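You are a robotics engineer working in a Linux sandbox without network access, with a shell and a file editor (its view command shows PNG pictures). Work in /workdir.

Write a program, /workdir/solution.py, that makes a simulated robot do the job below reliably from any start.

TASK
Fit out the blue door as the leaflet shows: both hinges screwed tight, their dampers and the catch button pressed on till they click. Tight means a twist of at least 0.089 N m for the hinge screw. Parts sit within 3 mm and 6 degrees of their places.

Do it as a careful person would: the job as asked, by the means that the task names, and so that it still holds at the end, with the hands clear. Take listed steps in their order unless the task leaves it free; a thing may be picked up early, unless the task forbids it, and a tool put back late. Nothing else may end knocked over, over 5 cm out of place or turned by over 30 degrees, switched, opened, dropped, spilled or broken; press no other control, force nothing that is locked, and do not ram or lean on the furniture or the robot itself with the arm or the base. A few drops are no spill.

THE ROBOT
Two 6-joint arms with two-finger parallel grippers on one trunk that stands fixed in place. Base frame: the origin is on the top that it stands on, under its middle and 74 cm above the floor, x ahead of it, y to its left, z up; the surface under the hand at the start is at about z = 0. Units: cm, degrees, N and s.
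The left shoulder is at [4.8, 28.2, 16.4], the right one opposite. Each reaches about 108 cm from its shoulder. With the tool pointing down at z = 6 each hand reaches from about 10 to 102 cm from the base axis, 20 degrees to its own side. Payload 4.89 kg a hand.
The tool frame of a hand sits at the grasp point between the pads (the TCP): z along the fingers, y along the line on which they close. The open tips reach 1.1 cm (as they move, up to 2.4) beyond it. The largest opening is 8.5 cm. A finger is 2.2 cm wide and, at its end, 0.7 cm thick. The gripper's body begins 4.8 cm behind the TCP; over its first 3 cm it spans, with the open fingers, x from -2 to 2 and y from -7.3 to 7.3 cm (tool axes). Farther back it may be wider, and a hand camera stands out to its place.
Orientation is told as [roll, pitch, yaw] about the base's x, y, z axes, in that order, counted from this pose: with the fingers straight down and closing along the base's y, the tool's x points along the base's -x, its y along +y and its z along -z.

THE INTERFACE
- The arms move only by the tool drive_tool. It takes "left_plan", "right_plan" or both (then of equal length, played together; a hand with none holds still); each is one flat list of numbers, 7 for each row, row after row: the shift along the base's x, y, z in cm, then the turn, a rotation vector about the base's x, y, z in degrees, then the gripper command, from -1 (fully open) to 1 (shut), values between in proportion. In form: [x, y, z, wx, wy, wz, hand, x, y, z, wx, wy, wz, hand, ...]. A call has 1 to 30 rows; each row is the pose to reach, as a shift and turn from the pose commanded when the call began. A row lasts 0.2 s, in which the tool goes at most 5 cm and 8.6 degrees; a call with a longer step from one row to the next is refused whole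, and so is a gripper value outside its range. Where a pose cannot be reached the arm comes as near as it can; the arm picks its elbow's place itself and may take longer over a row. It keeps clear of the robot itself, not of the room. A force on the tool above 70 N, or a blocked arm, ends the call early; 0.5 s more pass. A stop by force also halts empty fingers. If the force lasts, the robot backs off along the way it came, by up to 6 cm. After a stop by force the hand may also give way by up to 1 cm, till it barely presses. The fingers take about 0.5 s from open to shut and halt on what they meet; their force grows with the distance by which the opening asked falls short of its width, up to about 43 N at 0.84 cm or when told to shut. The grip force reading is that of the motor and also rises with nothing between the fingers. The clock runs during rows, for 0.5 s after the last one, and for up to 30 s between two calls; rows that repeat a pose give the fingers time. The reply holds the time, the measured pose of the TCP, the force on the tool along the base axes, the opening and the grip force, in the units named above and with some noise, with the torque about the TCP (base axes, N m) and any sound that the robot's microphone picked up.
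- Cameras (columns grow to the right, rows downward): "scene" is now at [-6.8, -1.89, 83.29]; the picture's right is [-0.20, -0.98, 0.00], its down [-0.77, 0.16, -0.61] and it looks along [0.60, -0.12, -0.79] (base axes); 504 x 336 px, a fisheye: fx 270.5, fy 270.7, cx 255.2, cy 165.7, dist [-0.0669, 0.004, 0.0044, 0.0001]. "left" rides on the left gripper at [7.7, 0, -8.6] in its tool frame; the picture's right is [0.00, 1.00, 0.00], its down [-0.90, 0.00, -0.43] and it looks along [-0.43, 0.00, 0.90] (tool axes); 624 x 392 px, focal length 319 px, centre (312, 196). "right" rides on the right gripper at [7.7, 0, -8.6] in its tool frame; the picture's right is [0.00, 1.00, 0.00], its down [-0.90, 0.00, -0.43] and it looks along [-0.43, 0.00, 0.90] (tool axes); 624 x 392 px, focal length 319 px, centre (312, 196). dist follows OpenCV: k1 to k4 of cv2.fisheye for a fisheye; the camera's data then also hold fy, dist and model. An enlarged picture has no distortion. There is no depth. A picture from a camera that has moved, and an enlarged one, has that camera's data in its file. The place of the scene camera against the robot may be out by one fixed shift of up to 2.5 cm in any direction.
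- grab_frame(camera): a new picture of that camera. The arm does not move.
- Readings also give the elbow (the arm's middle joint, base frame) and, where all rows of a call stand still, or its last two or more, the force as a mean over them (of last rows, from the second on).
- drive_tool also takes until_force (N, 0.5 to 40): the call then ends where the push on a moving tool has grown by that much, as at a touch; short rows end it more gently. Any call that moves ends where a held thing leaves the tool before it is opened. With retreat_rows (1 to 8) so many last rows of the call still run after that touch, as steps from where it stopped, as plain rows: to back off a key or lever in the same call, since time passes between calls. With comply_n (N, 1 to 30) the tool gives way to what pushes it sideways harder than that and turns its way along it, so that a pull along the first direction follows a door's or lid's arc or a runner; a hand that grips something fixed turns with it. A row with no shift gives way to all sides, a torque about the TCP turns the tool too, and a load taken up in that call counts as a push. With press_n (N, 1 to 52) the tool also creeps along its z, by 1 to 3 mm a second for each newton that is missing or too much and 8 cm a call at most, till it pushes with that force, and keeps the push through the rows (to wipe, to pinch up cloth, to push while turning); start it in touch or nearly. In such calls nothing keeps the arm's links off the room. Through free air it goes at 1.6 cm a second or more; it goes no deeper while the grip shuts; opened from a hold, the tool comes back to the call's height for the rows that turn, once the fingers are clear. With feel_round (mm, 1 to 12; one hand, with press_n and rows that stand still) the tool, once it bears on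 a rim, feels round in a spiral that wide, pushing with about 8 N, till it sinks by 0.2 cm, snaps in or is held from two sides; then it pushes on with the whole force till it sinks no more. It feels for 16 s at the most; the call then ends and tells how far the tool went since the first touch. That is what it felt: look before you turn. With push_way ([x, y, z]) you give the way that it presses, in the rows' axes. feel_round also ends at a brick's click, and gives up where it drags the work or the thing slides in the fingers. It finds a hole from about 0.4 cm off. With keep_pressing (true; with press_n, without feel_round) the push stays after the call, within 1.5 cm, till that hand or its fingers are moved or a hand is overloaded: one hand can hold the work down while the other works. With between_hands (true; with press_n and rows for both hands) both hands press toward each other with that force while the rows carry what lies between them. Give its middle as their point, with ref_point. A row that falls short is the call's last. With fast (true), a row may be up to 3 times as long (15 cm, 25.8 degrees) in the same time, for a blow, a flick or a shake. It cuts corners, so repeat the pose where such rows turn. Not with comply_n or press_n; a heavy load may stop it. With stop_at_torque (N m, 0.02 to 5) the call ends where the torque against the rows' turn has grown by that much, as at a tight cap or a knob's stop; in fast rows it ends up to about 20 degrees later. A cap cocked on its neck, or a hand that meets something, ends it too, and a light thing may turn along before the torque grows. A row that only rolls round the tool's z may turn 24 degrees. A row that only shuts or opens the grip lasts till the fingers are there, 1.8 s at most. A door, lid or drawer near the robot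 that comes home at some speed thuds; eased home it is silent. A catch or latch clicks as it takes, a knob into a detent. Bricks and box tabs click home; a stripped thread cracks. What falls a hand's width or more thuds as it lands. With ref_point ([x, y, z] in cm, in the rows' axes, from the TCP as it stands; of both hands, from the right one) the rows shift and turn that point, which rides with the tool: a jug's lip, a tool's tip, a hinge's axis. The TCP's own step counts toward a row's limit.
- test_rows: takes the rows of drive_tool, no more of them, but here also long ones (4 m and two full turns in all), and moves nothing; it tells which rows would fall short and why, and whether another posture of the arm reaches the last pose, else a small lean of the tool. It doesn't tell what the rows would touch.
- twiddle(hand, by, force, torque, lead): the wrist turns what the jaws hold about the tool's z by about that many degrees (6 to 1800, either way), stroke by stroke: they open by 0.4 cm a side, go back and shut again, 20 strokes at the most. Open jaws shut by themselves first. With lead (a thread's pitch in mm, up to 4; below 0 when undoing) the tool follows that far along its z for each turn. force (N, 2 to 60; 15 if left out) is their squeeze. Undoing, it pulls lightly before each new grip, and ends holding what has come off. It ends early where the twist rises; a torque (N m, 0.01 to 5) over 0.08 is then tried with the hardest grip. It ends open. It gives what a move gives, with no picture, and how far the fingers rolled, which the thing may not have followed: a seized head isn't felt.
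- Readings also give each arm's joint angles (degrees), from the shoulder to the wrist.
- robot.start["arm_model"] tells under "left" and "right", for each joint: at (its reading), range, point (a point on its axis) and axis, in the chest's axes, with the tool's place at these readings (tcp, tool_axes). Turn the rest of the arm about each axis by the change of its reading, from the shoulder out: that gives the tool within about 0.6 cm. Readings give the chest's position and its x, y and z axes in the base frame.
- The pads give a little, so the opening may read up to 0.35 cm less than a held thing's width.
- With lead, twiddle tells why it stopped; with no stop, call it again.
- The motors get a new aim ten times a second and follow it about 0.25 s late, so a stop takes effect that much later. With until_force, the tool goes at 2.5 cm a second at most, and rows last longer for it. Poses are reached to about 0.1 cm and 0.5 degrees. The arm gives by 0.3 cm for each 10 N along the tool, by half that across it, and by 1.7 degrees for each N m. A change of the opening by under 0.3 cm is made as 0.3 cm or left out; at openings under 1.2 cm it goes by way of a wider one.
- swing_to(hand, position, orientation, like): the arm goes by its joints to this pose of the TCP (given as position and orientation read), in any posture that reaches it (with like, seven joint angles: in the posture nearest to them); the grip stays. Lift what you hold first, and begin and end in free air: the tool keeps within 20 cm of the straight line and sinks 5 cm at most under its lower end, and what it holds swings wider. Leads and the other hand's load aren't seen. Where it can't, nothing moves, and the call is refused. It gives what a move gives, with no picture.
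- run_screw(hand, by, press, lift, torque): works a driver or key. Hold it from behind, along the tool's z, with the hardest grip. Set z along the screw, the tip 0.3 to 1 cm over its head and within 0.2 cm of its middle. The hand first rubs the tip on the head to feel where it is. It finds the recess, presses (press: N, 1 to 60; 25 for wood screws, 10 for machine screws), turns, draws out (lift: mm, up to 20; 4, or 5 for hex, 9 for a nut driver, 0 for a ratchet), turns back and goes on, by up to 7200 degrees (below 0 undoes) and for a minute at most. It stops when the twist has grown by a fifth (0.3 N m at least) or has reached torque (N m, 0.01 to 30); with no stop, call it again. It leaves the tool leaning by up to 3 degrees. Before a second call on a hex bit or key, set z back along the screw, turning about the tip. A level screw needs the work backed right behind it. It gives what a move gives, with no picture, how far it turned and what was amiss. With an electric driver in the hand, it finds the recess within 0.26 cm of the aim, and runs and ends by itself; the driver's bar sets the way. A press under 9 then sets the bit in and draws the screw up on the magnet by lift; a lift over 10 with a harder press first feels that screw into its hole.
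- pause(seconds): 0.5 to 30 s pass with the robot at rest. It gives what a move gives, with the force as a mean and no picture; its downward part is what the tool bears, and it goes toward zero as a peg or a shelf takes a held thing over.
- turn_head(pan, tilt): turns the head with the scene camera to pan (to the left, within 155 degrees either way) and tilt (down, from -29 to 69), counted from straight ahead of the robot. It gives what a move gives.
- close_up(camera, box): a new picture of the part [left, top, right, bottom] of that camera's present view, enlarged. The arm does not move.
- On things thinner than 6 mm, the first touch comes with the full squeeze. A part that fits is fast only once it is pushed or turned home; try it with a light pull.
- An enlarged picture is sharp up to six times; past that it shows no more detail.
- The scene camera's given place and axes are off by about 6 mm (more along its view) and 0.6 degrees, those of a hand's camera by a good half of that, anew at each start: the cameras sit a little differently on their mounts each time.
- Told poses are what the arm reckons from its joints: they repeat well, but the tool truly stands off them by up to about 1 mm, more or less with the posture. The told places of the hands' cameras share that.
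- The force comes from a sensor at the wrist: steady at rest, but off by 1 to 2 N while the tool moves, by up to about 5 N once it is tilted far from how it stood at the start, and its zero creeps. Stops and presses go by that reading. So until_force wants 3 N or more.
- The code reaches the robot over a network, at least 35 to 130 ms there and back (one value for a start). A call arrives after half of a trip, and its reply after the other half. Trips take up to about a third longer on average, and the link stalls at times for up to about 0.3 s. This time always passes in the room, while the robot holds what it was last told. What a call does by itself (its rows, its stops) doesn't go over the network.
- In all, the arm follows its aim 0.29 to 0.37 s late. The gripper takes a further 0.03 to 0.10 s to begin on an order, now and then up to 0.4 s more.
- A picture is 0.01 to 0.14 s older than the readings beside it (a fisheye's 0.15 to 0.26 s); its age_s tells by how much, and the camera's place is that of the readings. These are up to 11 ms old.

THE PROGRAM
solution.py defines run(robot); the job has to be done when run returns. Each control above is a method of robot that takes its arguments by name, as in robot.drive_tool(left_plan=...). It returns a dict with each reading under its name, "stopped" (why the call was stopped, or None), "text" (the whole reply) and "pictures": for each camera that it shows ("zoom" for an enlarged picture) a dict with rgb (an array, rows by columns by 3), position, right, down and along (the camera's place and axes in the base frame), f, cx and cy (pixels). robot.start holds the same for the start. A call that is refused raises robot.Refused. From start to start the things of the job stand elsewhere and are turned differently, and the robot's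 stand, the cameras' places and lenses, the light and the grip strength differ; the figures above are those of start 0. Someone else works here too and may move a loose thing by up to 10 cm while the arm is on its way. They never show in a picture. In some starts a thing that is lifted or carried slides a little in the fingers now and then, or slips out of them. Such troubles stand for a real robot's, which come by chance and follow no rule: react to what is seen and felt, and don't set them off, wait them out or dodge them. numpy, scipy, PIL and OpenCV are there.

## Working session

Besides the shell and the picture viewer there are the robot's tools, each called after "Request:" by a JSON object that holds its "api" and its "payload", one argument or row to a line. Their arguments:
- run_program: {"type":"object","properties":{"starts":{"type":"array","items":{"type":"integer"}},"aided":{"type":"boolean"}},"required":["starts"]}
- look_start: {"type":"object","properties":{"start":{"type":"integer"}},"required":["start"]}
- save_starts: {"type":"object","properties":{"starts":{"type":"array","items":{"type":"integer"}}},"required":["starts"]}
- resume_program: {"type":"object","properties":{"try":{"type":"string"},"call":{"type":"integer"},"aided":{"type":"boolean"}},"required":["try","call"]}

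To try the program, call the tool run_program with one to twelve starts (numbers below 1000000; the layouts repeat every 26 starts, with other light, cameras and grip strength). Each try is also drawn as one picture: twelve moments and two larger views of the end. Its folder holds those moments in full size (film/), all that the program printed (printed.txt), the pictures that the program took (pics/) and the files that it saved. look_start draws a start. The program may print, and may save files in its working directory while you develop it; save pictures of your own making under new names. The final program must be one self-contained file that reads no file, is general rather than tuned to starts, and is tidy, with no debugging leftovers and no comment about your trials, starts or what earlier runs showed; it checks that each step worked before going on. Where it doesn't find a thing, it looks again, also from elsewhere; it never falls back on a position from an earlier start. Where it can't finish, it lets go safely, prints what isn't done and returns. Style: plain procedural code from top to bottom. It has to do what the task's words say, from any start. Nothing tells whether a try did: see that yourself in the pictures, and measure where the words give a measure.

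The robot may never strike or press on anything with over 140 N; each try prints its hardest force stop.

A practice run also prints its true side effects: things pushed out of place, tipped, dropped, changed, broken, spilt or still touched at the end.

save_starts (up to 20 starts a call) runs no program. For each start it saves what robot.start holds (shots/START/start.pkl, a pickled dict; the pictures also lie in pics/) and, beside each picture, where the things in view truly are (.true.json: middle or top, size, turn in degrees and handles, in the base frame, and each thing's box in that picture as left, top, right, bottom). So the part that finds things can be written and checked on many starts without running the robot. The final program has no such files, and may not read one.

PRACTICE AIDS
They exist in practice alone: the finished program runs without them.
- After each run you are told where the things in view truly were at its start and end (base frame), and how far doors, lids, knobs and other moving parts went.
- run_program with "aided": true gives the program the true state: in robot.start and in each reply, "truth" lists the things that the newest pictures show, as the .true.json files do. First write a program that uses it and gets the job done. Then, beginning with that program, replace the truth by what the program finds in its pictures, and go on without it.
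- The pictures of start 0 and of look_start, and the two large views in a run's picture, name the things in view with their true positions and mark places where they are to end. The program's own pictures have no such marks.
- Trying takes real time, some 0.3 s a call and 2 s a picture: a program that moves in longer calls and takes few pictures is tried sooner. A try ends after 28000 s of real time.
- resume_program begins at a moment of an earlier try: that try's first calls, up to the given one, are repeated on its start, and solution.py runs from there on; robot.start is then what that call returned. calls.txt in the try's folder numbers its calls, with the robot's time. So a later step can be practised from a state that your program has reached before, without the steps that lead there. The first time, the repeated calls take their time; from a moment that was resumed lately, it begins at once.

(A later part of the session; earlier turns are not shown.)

```bash
cd /workdir; cat > dev/vis.py <<'EOF'
import cv2
import numpy as np
from scipy import ndimage
from scipy.optimize import least_squares
from scipy.spatial import ConvexHull
from scipy.spatial.transform import Rotation

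X, Y, Z = np.eye(3)

# ---------------------------------------------------------------- geometry

def unit(v):
    v = np.asarray(v, float)
    return v / np.linalg.norm(v)


def turn(vector):
    """Rotation matrix of a rotation vector in degrees."""
    return cv2.Rodrigues(np.radians(np.asarray(vector, float)))[0]


def turn_vector(R):
    return Rotation.from_matrix(R).as_rotvec(degrees=True)


def angle(a, b):
    return np.degrees(np.arccos(np.clip(unit(a) @ unit(b), -1, 1)))


def pose(R=np.eye(3), p=(0, 0, 0)):
    T = np.eye(4)
    T[:3, :3], T[:3, 3] = R, p
    return T


def shift(p):
    return pose(p=p)


def spin(vector):
    return pose(turn(vector))


def inverse(T):
    return pose(T[:3, :3].T, -T[:3, :3].T @ T[:3, 3])


def apply(T, points):
    return np.asarray(points, float) @ T[:3, :3].T + T[:3, 3]


def nudge(x):
    """Pose of six numbers: a shift in cm and a rotation vector in degrees."""
    return pose(turn(x[3:6]), x[:3])

# ---------------------------------------------------------------- shapes

def circle(radius, z, x=0.0, y=0.0, n=32):
    a = np.arange(n) * 2 * np.pi / n
    return np.c_[x + radius * np.cos(a), y + radius * np.sin(a), np.full(n, z)]


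def lathe(*rings, x=0.0, y=0.0):
    return np.vstack([circle(r, z, x, y) for r, z in rings])


def block(xs, ys, zs, rounding=0.0):
    r = rounding
    corners = np.array([[x, y, z] for x in (xs[0] + r, xs[1] - r) for y in (ys[0] + r, ys[1] - r) for z in (zs[0] + r, zs[1] - r)])
    if not r:
        return corners
    ways = np.array([unit(w) for w in np.ndindex(3, 3, 3) if max(w) == 2])
    middle = corners.mean(0)
    return np.vstack([c + r * ways * np.sign(c - middle) for c in corners])


def solid(points):
    return {"points": points, "planes": np.unique(ConvexHull(points).equations.round(5), axis=0)}


def shape(solids, rims=(), holes=()):
    """Convex solids give the outline; rims and holes are sharp closed edges that face the z axis."""
    return {"solids": [solid(s) for s in solids], "loops": [(l, 0) for l in rims] + [(l, 1) for l in holes]}


def hidden(planes, eye, points, slack):
    """Whether a convex solid, shrunk by slack, lies between the eye and each point."""
    a = planes[:, :3] @ eye + planes[:, 3] + slack
    b = (points - eye) @ planes[:, :3].T
    with np.errstate(divide="ignore", invalid="ignore"):
        t = -a / b
    enter = np.where(b < 0, t, 0).max(1)
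    leave = np.where(b >= 0, t, 1).min(1)
    return enter < np.minimum(leave, 1)

# ---------------------------------------------------------------- pictures

def tones(rgb):
    """Log brightness, warmth (red over blue) and tint (green) of a picture."""
    l = np.log(rgb.astype(np.float32) + 12)
    return np.dstack([l.mean(2), l[..., 0] - l[..., 2], l[..., 1] - (l[..., 0] + l[..., 2]) / 2])


def slopes(view, level):
    if level not in view["slopes"]:
        image = view["tones"] * np.float32([1, 2, 2])
        for _ in range(level):
            image = cv2.pyrDown(image)
        image = cv2.GaussianBlur(image, (0, 0), 0.8)
        image[..., 1:] = cv2.GaussianBlur(image[..., 1:], (0, 0), 0.7)
        view["slopes"][level] = [cv2.Sobel(image, cv2.CV_32F, *d, scale=0.125) for d in ((1, 0), (0, 1))]
    return view["slopes"][level]


def pixels(view, points):
    """Pixels of points given in the camera's frame."""
    return points[..., :2] / points[..., 2:] * view["f"] + view["centre"]


def project(view, points):
    return pixels(view, apply(inverse(view["camera"]), points))


def sample(image, uv):
    uv = uv.astype(np.float32)
    return cv2.remap(image, uv[..., 0], uv[..., 1], cv2.INTER_LINEAR, borderMode=cv2.BORDER_REPLICATE)


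def contour(model, T, view, step):
    """Visible edge points of a model at T in the camera's frame, with outward normals in the picture."""
    eye = inverse(T)[:3, 3]
    loops = []
    for s in model["solids"]:
        order = cv2.convexHull(pixels(view, apply(T, s["points"])).astype(np.float32), returnPoints=False)[:, 0]
        loops.append((s["points"][order], 0, 0.012))
    loops += [(l, dark, model.get("sunk", 0.1)) for l, dark in model["loops"] if eye[2] - l[0, 2] > 0.3 * np.linalg.norm(eye - l[0])]
    points, normals, darks, slacks = [], [], [], []
    for loop, dark, slack in loops:
        uv = pixels(view, apply(T, loop))
        d = np.roll(uv, -1, 0) - uv
        length = np.linalg.norm(d, axis=1) + 1e-9
        ends = np.cumsum(length)
        n = max(10, int(ends[-1] * np.linalg.norm(eye - loop[0]) / view["f"] / step))
        s = (np.arange(n) + 0.5) * ends[-1] / n
        i = np.searchsorted(ends, s)
        part = (1 - (ends[i] - s) / length[i])[:, None]
        points.append(loop[i] * (1 - part) + np.roll(loop, -1, 0)[i] * part)
        way = np.sign(np.sum(uv[:, 0] * d[:, 1] - uv[:, 1] * d[:, 0]))
        normals.append(way * np.c_[d[i, 1], -d[i, 0]] / length[i, None])
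        darks.append(np.full(n, dark))
        slacks.append(np.full(n, slack))
    points, normals, darks, slacks = (np.concatenate(a) for a in (points, normals, darks, slacks))
    seen = apply(T, points)
    uv = pixels(view, seen)
    keep = (seen[:, 2] > 1) & (uv > 4).all(1) & (uv < np.array(view["tones"].shape[1::-1]) - 5).all(1)
    for s in model["solids"]:
        keep &= ~hidden(s["planes"], eye, points, slacks[:, None])
    for planes in view.get("screens", ()):
        keep &= ~hidden(planes, np.zeros(3), seen, 0.0)
    return points[keep], normals[keep], darks[keep]


def edge_strength(view, uv, normals, darks, reach, n):
    """Contrast across lines of 2n+1 samples that run reach pixels either way along the normals."""
    level = int(np.clip(np.round(np.log2(reach / n)), 0, 3))
    line = uv[:, None] + normals[:, None] * (np.arange(-n, n + 1) * reach / n)[None, :, None]
    gx, gy = (sample(g, line / 2 ** level) for g in slopes(view, level))
    nx, ny = normals[:, 0, None, None], normals[:, 1, None, None]
    across, along = gx * nx + gy * ny, gy * nx - gx * ny
    strength = np.linalg.norm(across, axis=2) - 0.6 * np.linalg.norm(along, axis=2)
    strength[(darks[:, None] > 0) & (across[..., 0] < 0)] = 0
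    return np.maximum(strength, 0)


def find_edges(view, uv, normals, darks, reach):
    """The four clearest edges on each line: their offsets in pixels, and weights from 0 to 1."""
    n = int(np.clip(reach * 1.3, 4, 14))
    s = edge_strength(view, uv, normals, darks, reach, n)
    before, here, after = s[:, :-2], s[:, 1:-1], s[:, 2:]
    peak = np.where((here > before) & (here >= after), here, 0)
    offset = np.arange(1 - n, n) + 0.5 * (before - after) / np.minimum(before - 2 * here + after, -1e-6)
    best = np.argsort(-peak, axis=1)[:, :4]
    peak = np.take_along_axis(peak, best, 1)
    weight = peak ** 2 / (peak ** 2 + 0.03 ** 2) * np.sqrt(peak / (peak[:, :1] + 1e-6))
    return np.take_along_axis(np.clip(offset, -n, n), best, 1) * reach / n, weight


def align(model, views, place, spread, reaches, step=0.12, x=None):
    """Find the numbers x that lay a model on the edges in the views.

    place(x, view) is the model's pose in the camera's frame, spread the doubt about each
    number, and reaches how far (cm) edges are sought, pass by pass. Returns x and the
    share of the outline that lies on an edge.
    """
    spread = np.asarray(spread, float)
    x = np.zeros(len(spread)) if x is None else x.copy()
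    share = 0.0
    for reach in reaches:
        slope, offsets, weights = [], [], []
        for view in views:
            T = place(x, view)
            points, normals, darks = contour(model, T, view, max(step, reach / 2))
            if not len(points):
                continue
            seen = apply(T, points)
            uv = pixels(view, seen)
            scale = np.median(seen[:, 2]) / view["f"]
            offset, weight = find_edges(view, uv, normals, darks, max(reach / scale, 2.5))
            moved = [pixels(view, apply(place(x + d, view), points)) - uv for d in np.eye(len(x)) * 1e-3]
            slope.append(np.einsum("kij,ij->ik", np.array(moved), normals) * scale / 1e-3)
            offsets.append(offset * scale)
            weights.append(weight)
        if not slope:
            return x, 0.0
        J, offsets, weights = np.vstack(slope), np.vstack(offsets), np.vstack(weights)
        dx = np.zeros(len(x))
        for width in reach * np.array([0.6, 0.5, 0.4, 0.33, 0.27, 0.22]):
            near = weights * np.exp(-0.5 * ((offsets - (J @ dx)[:, None]) / width) ** 2)
            w = near / (near.sum(1, keepdims=True) + 0.15)
            trust = 0.1 / width ** 2
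            H = trust * J.T @ (J * w.sum(1)[:, None]) + np.diag(spread ** -2)
            dx = np.linalg.solve(H, trust * J.T @ (w * offsets).sum(1) - x / spread ** 2)
        x += dx
        share = near.max(1).mean()
    return x, share
EOF
cat > dev/dbg.py <<'EOF'
import pickle, numpy as np, cv2
from vis import *
np.set_printoptions(suppress=True,linewidth=200,precision=3)
def mkview(p,cal=np.zeros(6)):
    A=np.stack([p['right'],p['down'],p['along']],1); U,_,V=np.linalg.svd(A)
    told=pose(U@V,p['position'])
    return dict(told=told,camera=told@nudge(cal),f=p['f'],centre=np.array([p['cx'],p['cy']]),rgb=p['rgb'],tones=tones(p['rgb']),slopes={})
def load(f,cal=np.zeros(6)):
    d=pickle.load(open(f,'rb')); v=mkview(d['pic'],cal); v['raw']=d; return v
def draw(view,model,T,im=None,col=(0,255,0),step=0.06,up=1,gain=1.0):
    if im is None: im=cv2.resize(np.clip(view['rgb'][...,::-1]*gain,0,255).astype(np.uint8),None,fx=up,fy=up,interpolation=cv2.INTER_CUBIC)
    pts,n,d=contour(model,T,view,step)
    for u in pixels(view,apply(T,pts)):
        u=(u+0.5)*up-0.5
        x,y=int(round(u[0])),int(round(u[1]))
        im[y:y+1+(up>1),x:x+1+(up>1)]=col
    return im
def tile(ims,cols,out,sc=1.0):
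    h=max(i.shape[0] for i in ims); w=max(i.shape[1] for i in ims)
    ims=[np.pad(i,((0,h-i.shape[0]),(0,w-i.shape[1]),(0,0))) for i in ims]
    while len(ims)%cols: ims.append(ims[0]*0)
    m=np.vstack([np.hstack(ims[i:i+cols]) for i in range(0,len(ims),cols)])
    if sc!=1: m=cv2.resize(m,None,fx=sc,fy=sc,interpolation=cv2.INTER_AREA)
    cv2.imwrite(out,m)
EOF
cat > dev/calib2.py <<'EOF'
from dbg import *
def doormodel(cup=1.755,pil=0.21,ch=0.09,sp=2.6,off=0.55):
    m=shape([block((-12,12),(-14.9,14.9),(-1.8,0))],holes=[circle(cup,-ch,9.75,y) for y in(-8.5,8.5)]+[circle(pil,-ch,9.75-off,y+d) for y in(-8.5,8.5) for d in(-sp,sp)])
    m['sunk']=0.2
    return m
M=doormodel()
ims=[]
for s,D,yaw in ((0,[36,0],-90),(3,[31,0],-90),(10,[34.6,-5.9],-87)):
  T0=pose(turn([0,0,yaw+90]),D+[1.8])
  for h in ('right','left'):
    vs=[load(f'../runs/009_start{s}/{h}_cup{k}.pkl') for k in range(14)]
    place=lambda x,v: inverse(v['told']@nudge(x[6:]))@T0@shift([9.75,-8.5,0])@nudge(x[:6])@shift([-9.75,8.5,0])
    sp=[.3,.3,.1,.01,.01,1,.5,.5,.5,.5,.5,.5]
    x,sh=align(M,vs,place,sp,[1.0,.7,.5,.3,.2,.12,.08,.05,.05],step=0.05)
    print(s,h,x,sh)
    # per-view residual
    out=[]
    for v in vs:
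        y,sh=align(M,[v],lambda y,v:place(x,v)@shift([y[0],y[1],0]),[.3,.3],[.12,.06,.04],step=0.05); out.append(y*10)
    print(np.array(out).T.round(2))
    if s==0 and h=='right': ims=[draw(v,M,place(x,v),gain=2) for v in vs[4:10]]
tile(ims,2,'/tmp/a.png')
EOF
cd dev; time python3 calib2.py
```

```text
0 right [-0.202 -0.01   0.103  0.002  0.012 -1.08   0.131  0.435 -0.173  0.211  0.269  1.228] 0.6047584601636978
[[-0.03 -0.03 -0.08 -0.05 -0.19  0.15 -0.    0.04 -0.06  0.05  0.16 -0.08 -0.01  0.02]
 [-0.04  0.05  0.1   0.09  0.12  0.15 -0.08  0.05 -0.23 -0.24  0.07 -0.06  0.12 -0.15]]
0 left [-0.01   0.015 -0.037  0.003  0.008 -1.56  -0.1    0.179  0.371 -0.017 -0.1    1.776] 0.6024305134439459
[[-0.04  0.05 -0.53 -0.02 -0.07  0.04 -0.03  0.3   0.   -0.09  0.36 -0.03  0.02 -0.03]
 [-0.05 -0.12  0.02  0.05 -0.04 -0.02  0.11  0.33 -0.06 -0.22  0.12  0.03  0.18  0.04]]
3 right [ 0.034  0.195  0.067  0.001  0.003 -0.592 -0.104 -0.541 -0.453  0.007 -0.131  0.946] 0.5107268807598772
[[ 0.02  0.03  0.08 -0.08 -0.64 -0.12 -0.07  0.21  0.13 -0.15  0.14 -0.12  0.02 -0.06]
 [-0.18  0.1   0.09 -0.27  0.34 -0.07 -0.33  0.02 -0.01 -0.12  0.19  0.09  0.27 -0.  ]]
3 left [-0.139  0.008 -0.034  0.001  0.004 -0.796 -0.26  -0.039 -0.607 -0.013  0.05   0.609] 0.5223216714742032
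[[-0.1   0.02  0.06  0.09 -0.09 -0.05 -0.01  0.01  0.04  0.16  0.15 -0.05 -0.   -0.08]
 [-0.05 -0.55 -0.59  0.06 -0.06 -0.25 -0.13  0.01  0.07 -0.35 -0.21  0.22 -0.   -0.07]]
10 right [ 0.209  0.092  0.122  0.003  0.003 -1.157  0.355  0.027  0.113  0.376  0.146  1.173] 0.4989634892438705
[[ 0.17  0.03  0.28 -0.06 -0.08 -0.02 -0.07  0.09 -0.03 -0.16  0.27 -0.02  0.06 -0.02]
 [-0.15 -0.26 -0.61 -0.01  0.01 -0.06 -0.35  0.22  0.08 -0.03 -0.03  0.08  0.07  0.46]]
10 left [-0.006  0.113  0.006  0.001  0.004 -0.338  0.358 -0.018 -0.475  0.36   0.223  0.242] 0.574384841943933
[[ 0.14 -0.11 -0.07 -0.01 -0.01  0.   -0.18  0.05 -0.08  0.06  0.02 -0.12  0.16  0.01]
 [-0.09 -0.2   0.12  0.04 -0.08 -0.07 -0.22  0.17 -0.13 -0.08 -0.19  0.2   0.22  0.13]]
real	0m6.631s
user	0m6.336s
sys	0m0.398s
```

View /tmp/a.png

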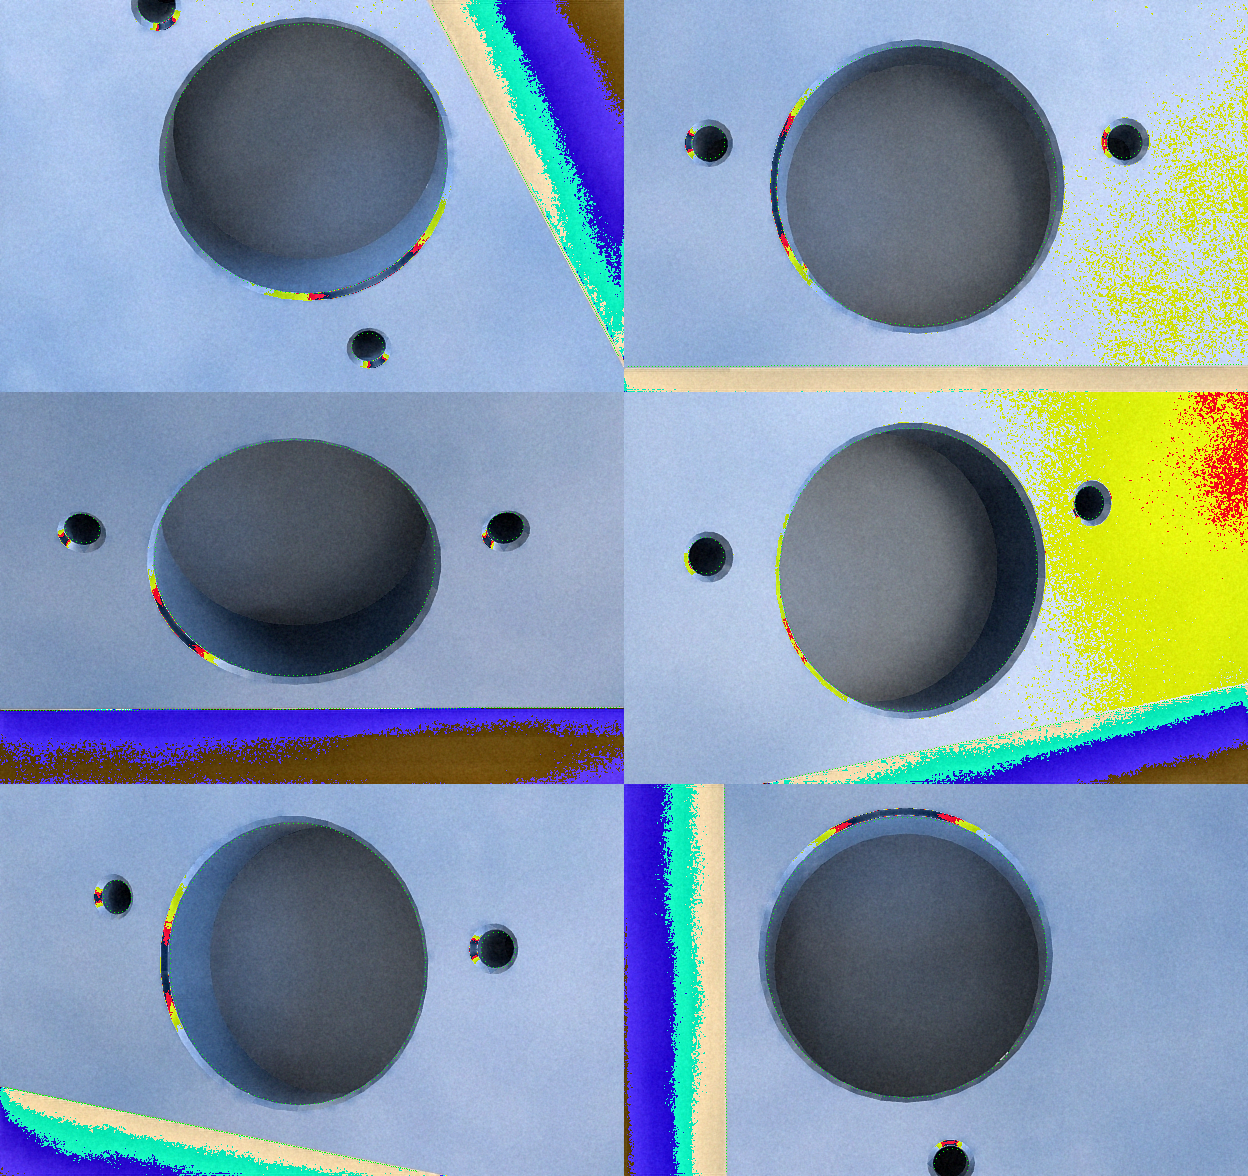

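```bash
cd /workdir/dev; sed -i "s/np.clip(view\['rgb'\]\[...,::-1\]\*gain,0,255)/np.clip(view['rgb'][...,::-1]*float(gain),0,255)/" dbg.py
python3 - <<'EOF'
import re
s=open('vis.py').read()
s=s.replace('''def align(model, views, place, spread, reaches, step=0.12, x=None):
    """Find the numbers x that lay a model on the edges in the views.

    place(x, view) is the model's pose in the camera's frame, spread the doubt about each
    number, and reaches how far (cm) edges are sought, pass by pass. Returns x and the
    share of the outline that lies on an edge.
    """''','''def align(sights, spread, reaches, step=0.12, x=None):
    """Find the numbers x that lay models on the edges in the pictures.

    A sight is a model, a view and a function of x and the view that gives the model's pose in
    the camera's frame. spread is the doubt about each number, and reaches tell how far (cm)
    edges are sought, pass by pass. Returns x and the share of the outlines that lies on an edge.
    """''').replace("        for view in views:\n            T = place","        for model, view, place in sights:\n            T = place")
open('vis.py','w').write(s)
EOF
cat > calib3.py <<'EOF'
from dbg import *
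def doormodel(cup=1.755,pil=0.21,ch=0.09,sp=2.6,off=0.55):
    m=shape([block((-12,12),(-14.9,14.9),(-1.8,0))],holes=[circle(cup,-ch,9.75,y) for y in(-8.5,8.5)]+[circle(pil,-ch,9.75-off,y+d) for y in(-8.5,8.5) for d in(-sp,sp)])
    m['sunk']=0.2
    return m
M=doormodel()
MOUNT=pose(np.array([[0,1,0],[-0.9034,0,-0.4288],[-0.4288,0,0.9034]]).T,[7.7,0,-8.6])
def tip(w): return -3.3+np.sqrt(5.749**2-(w/2-0.57)**2)
def pad(sg,r=0.4,th=0.735):
    a=np.radians(np.arange(0,91,15))
    o=np.vstack([np.c_[s*(1.1-r+r*np.cos(a)),-r+r*np.sin(a)] for s in(-1,1)]+[[[-1.1,-3.4],[1.1,-3.4]]])
    m=shape([np.vstack([np.c_[o[:,0],np.full(len(o),y*sg),o[:,1]] for y in (0,th)]),block((-.73,.73),sorted((th*sg,1.4*sg)),(-3.6,-0.65))])
    return m
PAD={s:pad(s) for s in(-1,1)}
ims=[]
R0=np.diag([-1.,1,-1])
for s,D,yaw in ((0,[36,0],-90),(3,[31,0],-90),(10,[34.6,-5.9],-87)):
  T0=pose(turn([0,0,yaw+90]),D+[1.8])
  for h in ('right','left'):
    vs=[load(f'../runs/009_start{s}/{h}_cup{k}.pkl') for k in range(14)]
    vf=[load(f'../runs/009_start{s}/{h}_full{k}.pkl') for k in range(11,14)]
    if s==0:
        ms=[]
        for v in vs:
            r=v['raw']['r']; Tt=pose(Rotation.from_euler('xyz',r[h+'_orientation'],degrees=True).as_matrix()@R0,r[h+'_position'])
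            d=inverse(MOUNT)@inverse(Tt)@v['told']; ms.append(np.r_[d[:3,3],turn_vector(d[:3,:3])])
        print('mount',np.mean(ms,0),np.std(ms,0))
    place=lambda x,v: inverse(v['told']@nudge(x[6:12]))@T0@shift([9.75,-8.5,0])@nudge(x[:6])@shift([-9.75,8.5,0])
    sp=[.3,.3,.1,.01,.01,1,.5,.5,.5,.5,.5,.5]
    x,sh=align([(M,v,place) for v in vs+vf],sp,[1.0,.7,.5,.3,.2,.12,.08,.08,.08],step=0.08)
    print(s,h,x,sh)
    fv=[(load(f'../runs/009_start{s}/{h}_fing{g}.pkl'),sgs) for g,sgs in(('-1a',[-1]),('-1b',[1]),('0',[-1,1]),('0.8',[-1,1]))]
    def fplace(sg):
        def f(y,v):
            w=v['raw']['r'][h+'_width']
            return inverse(MOUNT@nudge(y[:6]))@shift([0,sg*(w/2+y[6]),tip(w)])
        return f
    si=[(PAD[sg],v,fplace(sg)) for v,sgs in fv for sg in sgs]
    y,sh=align(si,[.5]*6+[.02],[.6,.4,.3,.2,.12,.08,.05,.05],step=0.05)
    print('   fingers only          ',y,sh)
    y2,sh=align([(m,v,(lambda z,v,f=f:f(np.r_[x[6:12],z[3]],v)@shift(z[:3]))) for m,v,f in si],[.3,.3,.3,.05],[.3,.2,.12,.08,.05,.05],step=0.05)
    print('   finger offset under door cal',y2,sh)
    if s==0 and h=='right':
        for v,sgs in fv:
            im=None
            for sg in sgs: im=draw(v,PAD[sg],fplace(sg)(y,v),im,gain=2)
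            ims.append(im)
tile(ims,2,'/tmp/a.png')
EOF
time python3 calib3.py
```

```text
mount [-0.004 -0.084 -0.104 -0.063 -0.006  0.057] [0.115 0.088 0.037 0.054 0.069 0.04 ]
0 right [-0.192 -0.01   0.109  0.01  -0.024  0.674  0.107  0.427 -0.234  0.152  0.551 -0.338] 0.5842968908537147
   fingers only           [ 0.033  0.241 -0.278 -0.529  0.765  0.114  0.012] 0.3337822024320203
   finger offset under door cal [-0.118  0.059  0.048  0.02 ] 0.23926090299280522
mount [-0.01   0.047 -0.005 -0.045  0.001  0.055] [0.038 0.044 0.025 0.062 0.064 0.042]
0 left [-0.005  0.024 -0.019  0.029 -0.029  0.812 -0.139  0.185  0.282 -0.074  0.282 -0.388] 0.5618115629435994
   fingers only           [-0.248  0.116  0.202 -0.386  0.663  0.297  0.021] 0.32109017943335444
   finger offset under door cal [-0.093  0.082  0.1    0.034] 0.20795862008186775
3 right [ 0.043  0.207  0.084  0.009 -0.032  0.888 -0.158 -0.546 -0.583 -0.1    0.138 -0.347] 0.46490667888982334
   fingers only           [-0.355 -0.624 -0.64  -0.429  0.855 -0.037  0.023] 0.3247002769029195
   finger offset under door cal [-0.064  0.072  0.032  0.026] 0.2093854714547609
3 left [-0.108  0.015 -0.007  0.018 -0.027  0.086 -0.279 -0.036 -0.859 -0.136  0.193 -0.073] 0.4921736406661521
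   fingers only           [-0.452 -0.159 -0.853 -0.769  0.741 -0.287  0.016] 0.2932570782447467
   finger offset under door cal [-0.035  0.027  0.094  0.027] 0.3072708104057552
10 right [ 0.224  0.118  0.148  0.031 -0.019  1.198  0.336 -0.002 -0.054  0.213  0.478 -0.998] 0.5230055595100064
   fingers only           [ 0.313 -0.123 -0.073 -0.263  0.432  0.015  0.018] 0.3534740254356175
   finger offset under door cal [-0.128  0.105 -0.033  0.028] 0.30056685184457493
10 left [ 0.008  0.13   0.017  0.037 -0.045  0.952  0.325 -0.048 -0.601  0.216  0.463 -0.942] 0.49402220264421104
   fingers only           [ 0.27  -0.209 -0.582 -0.428  0.602 -0.257  0.017] 0.29871892166488034
   finger offset under door cal [-0.082  0.074 -0.009  0.022] 0.19757034133676593
real	0m7.564s
user	0m7.098s
sys	0m0.492s
```

View /tmp/a.png

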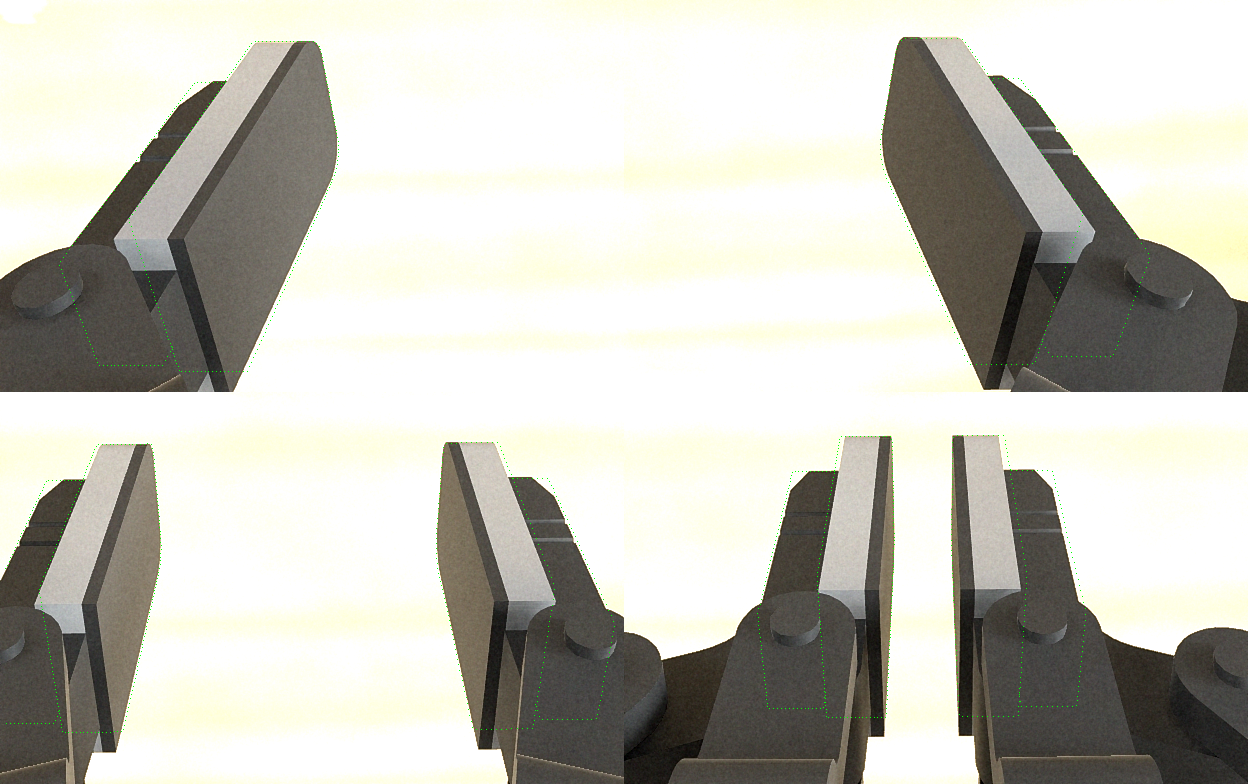

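```bash
cd /workdir/dev; cat > t.py <<'EOF'
from dbg import *
import glob
MOUNT=pose(np.array([[0,1,0],[-0.9034,0,-0.4288],[-0.4288,0,0.9034]]).T,[7.7,0,-8.6])
R0=np.diag([-1.,1,-1])
print({k:v for k,v in pickle.load(open('../data/26/sr0.pkl','rb')).items() if k in('pos','ori')})
for s in (0,3,10):
  for h in ('right','left'):
    A=[];b=[];W=[];Rs=[]
    for f in sorted(glob.glob(f'../runs/009_start{s}/{h}_*.pkl')):
        v=load(f); r=v['raw']['r']; Rr=Rotation.from_euler('xyz',r[h+'_orientation'],degrees=True).as_matrix()@R0
        Rt=v['told'][:3,:3]@MOUNT[:3,:3].T
        W.append(turn_vector(Rt@Rr.T)); Rs.append(Rt)
        A.append(np.c_[Rt,np.eye(3)]); b.append(v['told'][:3,3]-r[h+'_position'])
    A=np.vstack(A); b=np.hstack(b); x=np.linalg.lstsq(A,b,rcond=None)[0]
    xr=np.linalg.lstsq(A,np.hstack(W),rcond=None)[0]
    print(s,h,x,'res',np.std((A@x-b).reshape(-1,3),0),'rot',xr,np.std((A@xr-np.hstack(W)).reshape(-1,3),0))
EOF
python3 t.py
```

```text
{'pos': None, 'ori': None}
0 right [ 7.716 -0.004 -8.59  -0.18  -0.008  0.096] res [0.01  0.012 0.013] rot [ 0.001 -0.103 -0.015  0.006  0.091 -0.076] [0.026 0.025 0.028]
0 left [ 7.676 -0.    -8.643  0.04  -0.034 -0.017] res [0.012 0.014 0.014] rot [-0.005 -0.087  0.005  0.022  0.088 -0.063] [0.026 0.033 0.036]
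3 right [ 7.675  0.    -8.64   0.075  0.15   0.066] res [0.016 0.013 0.016] rot [ 0.01  -0.1   -0.004  0.065  0.096 -0.018] [0.028 0.028 0.03 ]
3 left [ 7.645 -0.007 -8.589 -0.075 -0.009 -0.002] res [0.017 0.015 0.015] rot [ 0.008 -0.118  0.013  0.057  0.127  0.01 ] [0.027 0.016 0.023]
10 right [ 7.67  -0.006 -8.624  0.173  0.006  0.09 ] res [0.013 0.021 0.014] rot [ 0.013 -0.111  0.021  0.105 -0.002 -0.065] [0.022 0.026 0.024]
10 left [ 7.656 -0.004 -8.61  -0.059  0.039  0.015] res [0.013 0.014 0.014] rot [-0.005 -0.084 -0.037  0.075 -0.013 -0.114] [0.019 0.029 0.028]
```

```bash
cd /workdir/dev
cat > arm.py <<'EOF'

# ---------------------------------------------------------------- the arms

DOWN = np.diag([-1.0, 1.0, -1.0])
MOUNT = pose(np.array([[0, 1, 0], [-0.9027, 0, -0.4303], [-0.4303, 0, 0.9027]]).T, [7.67, 0, -8.62])
WIDEST = 8.5
OTHER = {"left": "right", "right": "left"}
state = {}


def call(name, **arguments):
    reply = getattr(state["robot"], name)(**arguments)
    if "left_position" in reply:
        state["reply"] = reply
    return reply


def reading(hand, name):
    return np.array(state["reply"][f"{hand}_{name}"], float)


def tool(hand):
    R = Rotation.from_euler("xyz", reading(hand, "orientation"), degrees=True).as_matrix()
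    return pose(R @ DOWN, reading(hand, "position"))


def tip_length(opening):
    """How far the fingertips reach beyond the tool point."""
    return np.sqrt(5.749 ** 2 - (opening / 2 - 0.57) ** 2) - 3.3


def facing(yaw, pitch=0.0, roll=0.0):
    """The hand pointing down, turned about the vertical; pitch lifts the camera's side."""
    return turn(yaw * Z) @ turn(pitch * Y) @ turn(roll * X) @ DOWN


def lean_and_twist(R):
    """Split an orientation into a twist about the vertical and a lean that follows it."""
    axis = np.cross(-Z, R[:, 2])
    lean = axis * angle(-Z, R[:, 2]) / max(np.linalg.norm(axis), 1e-9)
    return lean, turn_vector(turn(-lean) @ R @ DOWN)[2]


def arm_pose(hand, joints):
    """Pose of the tool at these joint angles, with each joint's point and axis."""
    model = state["robot"].start["arm_model"][hand]
    T = shift(state["robot"].start["chest position"])
    points, axes = [], []
    for i in (0, 1, 3, 4, 5, 6):
        point, axis = np.array(model["point"][i]), unit(model["axis"][i])
        points.append(apply(T, point))
        axes.append(T[:3, :3] @ axis)
        R = turn(axis * (joints[i] - model["at"][i]))
        T = T @ pose(R, point - R @ point)
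    return T @ pose(np.array(model["tool_axes"]).T, model["tcp"]), np.array(points), np.array(axes)


def solve_joints(hand, T, joints):
    """Joint angles near the given ones that put the tool at T; None if there are none."""
    joints = joints.copy()
    for _ in range(30):
        now, points, axes = arm_pose(hand, joints)
        miss = np.r_[T[:3, 3] - now[:3, 3], 20 * np.radians(turn_vector(T[:3, :3] @ now[:3, :3].T))]
        if np.linalg.norm(miss) < 0.1:
            return joints
        J = np.c_[np.cross(axes, now[:3, 3] - points), 20 * axes].T
        move = np.degrees(np.linalg.solve(J.T @ J + np.eye(6), J.T @ miss))
        joints[[0, 1, 3, 4, 5, 6]] += move / max(1, np.abs(move).max() / 20)
    return None


def way_between(hand, A, B, joints, pace=1.0):
    """Poses from A to B, a row apart, twisting the way round that the wrist allows, and the joints at B."""
    (lean_a, twist_a), (lean_b, twist_b) = lean_and_twist(A[:3, :3]), lean_and_twist(B[:3, :3])
    limits = np.array(state["robot"].start["arm_model"][hand]["range"])
    short = (twist_b - twist_a + 180) % 360 - 180
    for twist in (short, short - 360 * np.sign(short)):
        n = int(max(np.linalg.norm(B[:3, 3] - A[:3, 3]) / 4, (np.linalg.norm(lean_b - lean_a) + abs(twist)) / 8) / pace) + 1
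        poses = [pose(turn(lean_a + s * (lean_b - lean_a)) @ turn((twist_a + s * twist) * Z) @ DOWN,
                      A[:3, 3] + s * (B[:3, 3] - A[:3, 3])) for s in np.arange(1, n + 1) / n]
        q = joints
        for T in poses[::-1][::max(3, n // 8)][::-1]:
            q = solve_joints(hand, T, q)
            if q is None or (q[:6] < limits[:6, 0]).any() or (q[:6] > limits[:6, 1]).any():
                break
        else:
            if abs(q[6]) < limits[6, 1] - 2:
                return poses, q
    return None, None


def rows(start, poses, opening):
    plan = []
    for T in poses:
        plan += [*(T[:3, 3] - start[:3, 3]), *turn_vector(T[:3, :3] @ start[:3, :3].T), 1 - 2 * opening / WIDEST]
    return [float(v) for v in plan]


def play(hand, poses, **options):
    return call("drive_tool", **{hand + "_plan": rows(tool(hand), poses, state["opening"][hand])}, **options)


def miss(hand, T):
    now = tool(hand)
    return np.linalg.norm(T[:3, 3] - now[:3, 3]), np.linalg.norm(turn_vector(T[:3, :3] @ now[:3, :3].T))


def move(hand, T, pace=1.0, exact=False):
    """Go straight to T. Tells whether the tool got there."""
    poses, _ = way_between(hand, tool(hand), T, reading(hand, "joint angles"), pace)
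    if poses is None:
        return False
    poses += [T] * 2
    parts = -(-len(poses) // 20)
    for part in np.array_split(np.array(poses), parts):
        if play(hand, part)["stopped"]:
            return False
    for _ in range(3 if exact else 0):
        far, askew = miss(hand, T)
        if far > 1 or askew > 3 or (far < 0.03 and askew < 0.2):
            break
        play(hand, [T] * 2)
    far, askew = miss(hand, T)
    return far < 0.5 and askew < 2


def set_fingers(hand, opening):
    state["opening"][hand] = float(np.clip(opening, 0, WIDEST))
    play(hand, [tool(hand)] * 3)
    return float(reading(hand, "width"))

# ---------------------------------------------------------------- the cameras

def camera(hand, T=None):
    return (tool(hand) if T is None else T) @ state["mount"][hand]


def snap(hand, box=None):
    """A picture from a hand's camera, whole or enlarged."""
    if box is None:
        picture = call("grab_frame", camera=hand)["pictures"][hand]
    else:
        picture = call("close_up", camera=hand, box=[int(round(b)) for b in box])["pictures"]["zoom"]
    view = {"hand": hand, "tool": tool(hand), "camera": camera(hand), "f": picture["f"], "rgb": picture["rgb"],
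            "centre": np.array([picture["cx"], picture["cy"]]) - 0.5, "tones": tones(picture["rgb"]), "slopes": {},
            "opening": float(reading(hand, "width"))}
    record(view)  # DEV
    return view


def snap_at(hand, point, radius):
    """An enlarged picture that shows radius cm around a point."""
    lens = state["robot"].start["pictures"][hand]
    size = np.array(lens["rgb"].shape[1::-1])
    seen = apply(inverse(camera(hand)), point)
    half = size / size[1] * np.clip(lens["f"] * radius / seen[2], size[1] / 12, size[1] / 2)
    middle = np.clip(seen[:2] / seen[2] * lens["f"] + [lens["cx"], lens["cy"]], half, size - half)
    return snap(hand, np.r_[middle - half, middle + half])


def viewpoint(hand, point, R, distance, above=9.0):
    """The tool pose of orientation R whose camera sees the point so many degrees above its axis, away from the fingers."""
    mount = state["mount"][hand]
    ray = R @ mount[:3, :3] @ turn(above * X) @ Z
    return pose(R, point - distance * ray - R @ mount[:3, 3])
EOF
cat > devhooks.py <<'EOF'
import pickle, time
def record(view):
    n = state["shots"] = state.get("shots", 0) + 1
    view["n"] = n
    d = {k: v for k, v in view.items() if k not in ("tones", "slopes", "screens", "rgb", "masks")}
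    d["tag"] = state.get("tag", "")
    d["other"] = tool(OTHER[view["hand"]])
    d["other_opening"] = float(reading(OTHER[view["hand"]], "width"))
    d["jpg"] = cv2.imencode(".png", view["rgb"][..., ::-1])[1]
    pickle.dump(d, open("v%03d_%s.pkl" % (n, d["tag"]), "wb"))
def tag(t): state["tag"] = t
def brief(h, r=None):
    r = r or state["reply"]
    skip = ("clock", "left_", "right_", "chest", "head pan", "left joints", "right joints")
    extra = [l for l in r["text"].split("\n") if not l.startswith(skip)]
    return "t=%.0f p=%s o=%s F=%s T=%s w=%s g=%s stop=%s %s" % (r["clock"], r[h + "_position"], r[h + "_orientation"], r.get(h + "_mean force", r[h + "_contact_force"]), r[h + "_torque"], r[h + "_width"], r[h + "_finger_force"], r["stopped"], extra)
def begin0(robot):
    state.update(robot=robot, reply=robot.start, opening={h: WIDEST for h in OTHER}, mount={h: MOUNT for h in OTHER})
np.set_printoptions(suppress=True, linewidth=200, precision=3)
EOF
cat > e5.py <<'EOF'
def run(robot):
    begin0(robot)
    door=[t for t in robot.start['truth'] if 'door' in t['name']][0]
    D=pose(turn((door['yaw']+90)*Z),door['centre'][:2]+[1.8])
    for h in OTHER:
        T=tool(h); T[2,3]=37; move(h,T)
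    move('left',pose(facing(0),[36,32,33])); move('right',pose(facing(0),[44,-34,33]))
    for h,ps in (('left',[([19.4,35.2,3],0),([19.4,35.2,3],90),([19.4,35.2,3],170),([19.4,29.6,3],0),([22.2,50.3,3],0),([22.2,50.3,3],150),([24,43,3],0),([46,-8,4],0)]),('right',[([19.4,35.2,3],0),([25,-36,4],0),([25,-36,4],90),([24,-33,4],90),([25,-36,4],-90),([23.6,-17,3],0)])):
        for p,yaw in ps:
            A=pose(facing(yaw),p[:2]+[20]); B=pose(facing(yaw),p)
            r=call('test_rows',**{h+'_plan':rows(tool(h),[A,B],4)})
            w,q=way_between(h,tool(h),A,reading(h,'joint angles'))
            print(h,p,yaw,q,{k:v for k,v in r.items() if k!='pictures'})
    for h,sg in (('right',-1),('left',1)):
        tag(h+'cal')
        for y,R,dist,ab in [(8.5,facing(0,10),20,9),(-8.5,facing(0,10),20,9),(-8.5,facing(90,10),20,9),(-8.5,facing(-80,10),20,9),(8.5,facing(-80,10),20,9),(8.5,facing(90,10),20,9),(8.5,facing(0,-15),18,5),(-8.5,facing(0,25),18,20),(0,facing(0,15),38,9),(8.5,facing(150,0),16,0),(-8.5,facing(-140,0),16,0),(8.5,facing(0,0,25),16,0),(-8.5,facing(0,0,-25),16,0)]:
            P=apply(D,[9.5,y,0])
            if y==0: P=D[:3,3]
            if y>0 and dist<20 and False: continue
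            ok=move(h,viewpoint(h,P,R,dist,ab)); 
            if not ok: print('fail',h,y,brief(h))
            snap_at(h,P,2.6 if y else 30)
        tag(h+'fing')
        move(h,pose(facing(0),[D[0,3]+20,D[1,3]-8,12]))
        for w in (8.5,4,1.2):
            set_fingers(h,w)
            if w>5:
                for s in(-1,1): snap_at(h,apply(tool(h),[0,s*4.4,0.3]),2)
            else: snap_at(h,apply(tool(h),[0,0,1.3]),2.2)
        set_fingers(h,8.5)
        move(h,pose(facing(0),[36,34*sg,33]))
EOF
cat vis.py arm.py devhooks.py e5.py > ../solution.py
cat >> dbg.py <<'EOF'
def loadv(f):
    d=pickle.load(open(f,'rb')); d['rgb']=cv2.imdecode(d['jpg'],1)[...,::-1].copy(); d['tones']=tones(d['rgb']); d['slopes']={}; d['file']=f; return d
import glob
def loadall(pat): return [loadv(f) for f in sorted(glob.glob(pat))]
EOF
```

```text
(no output)
```

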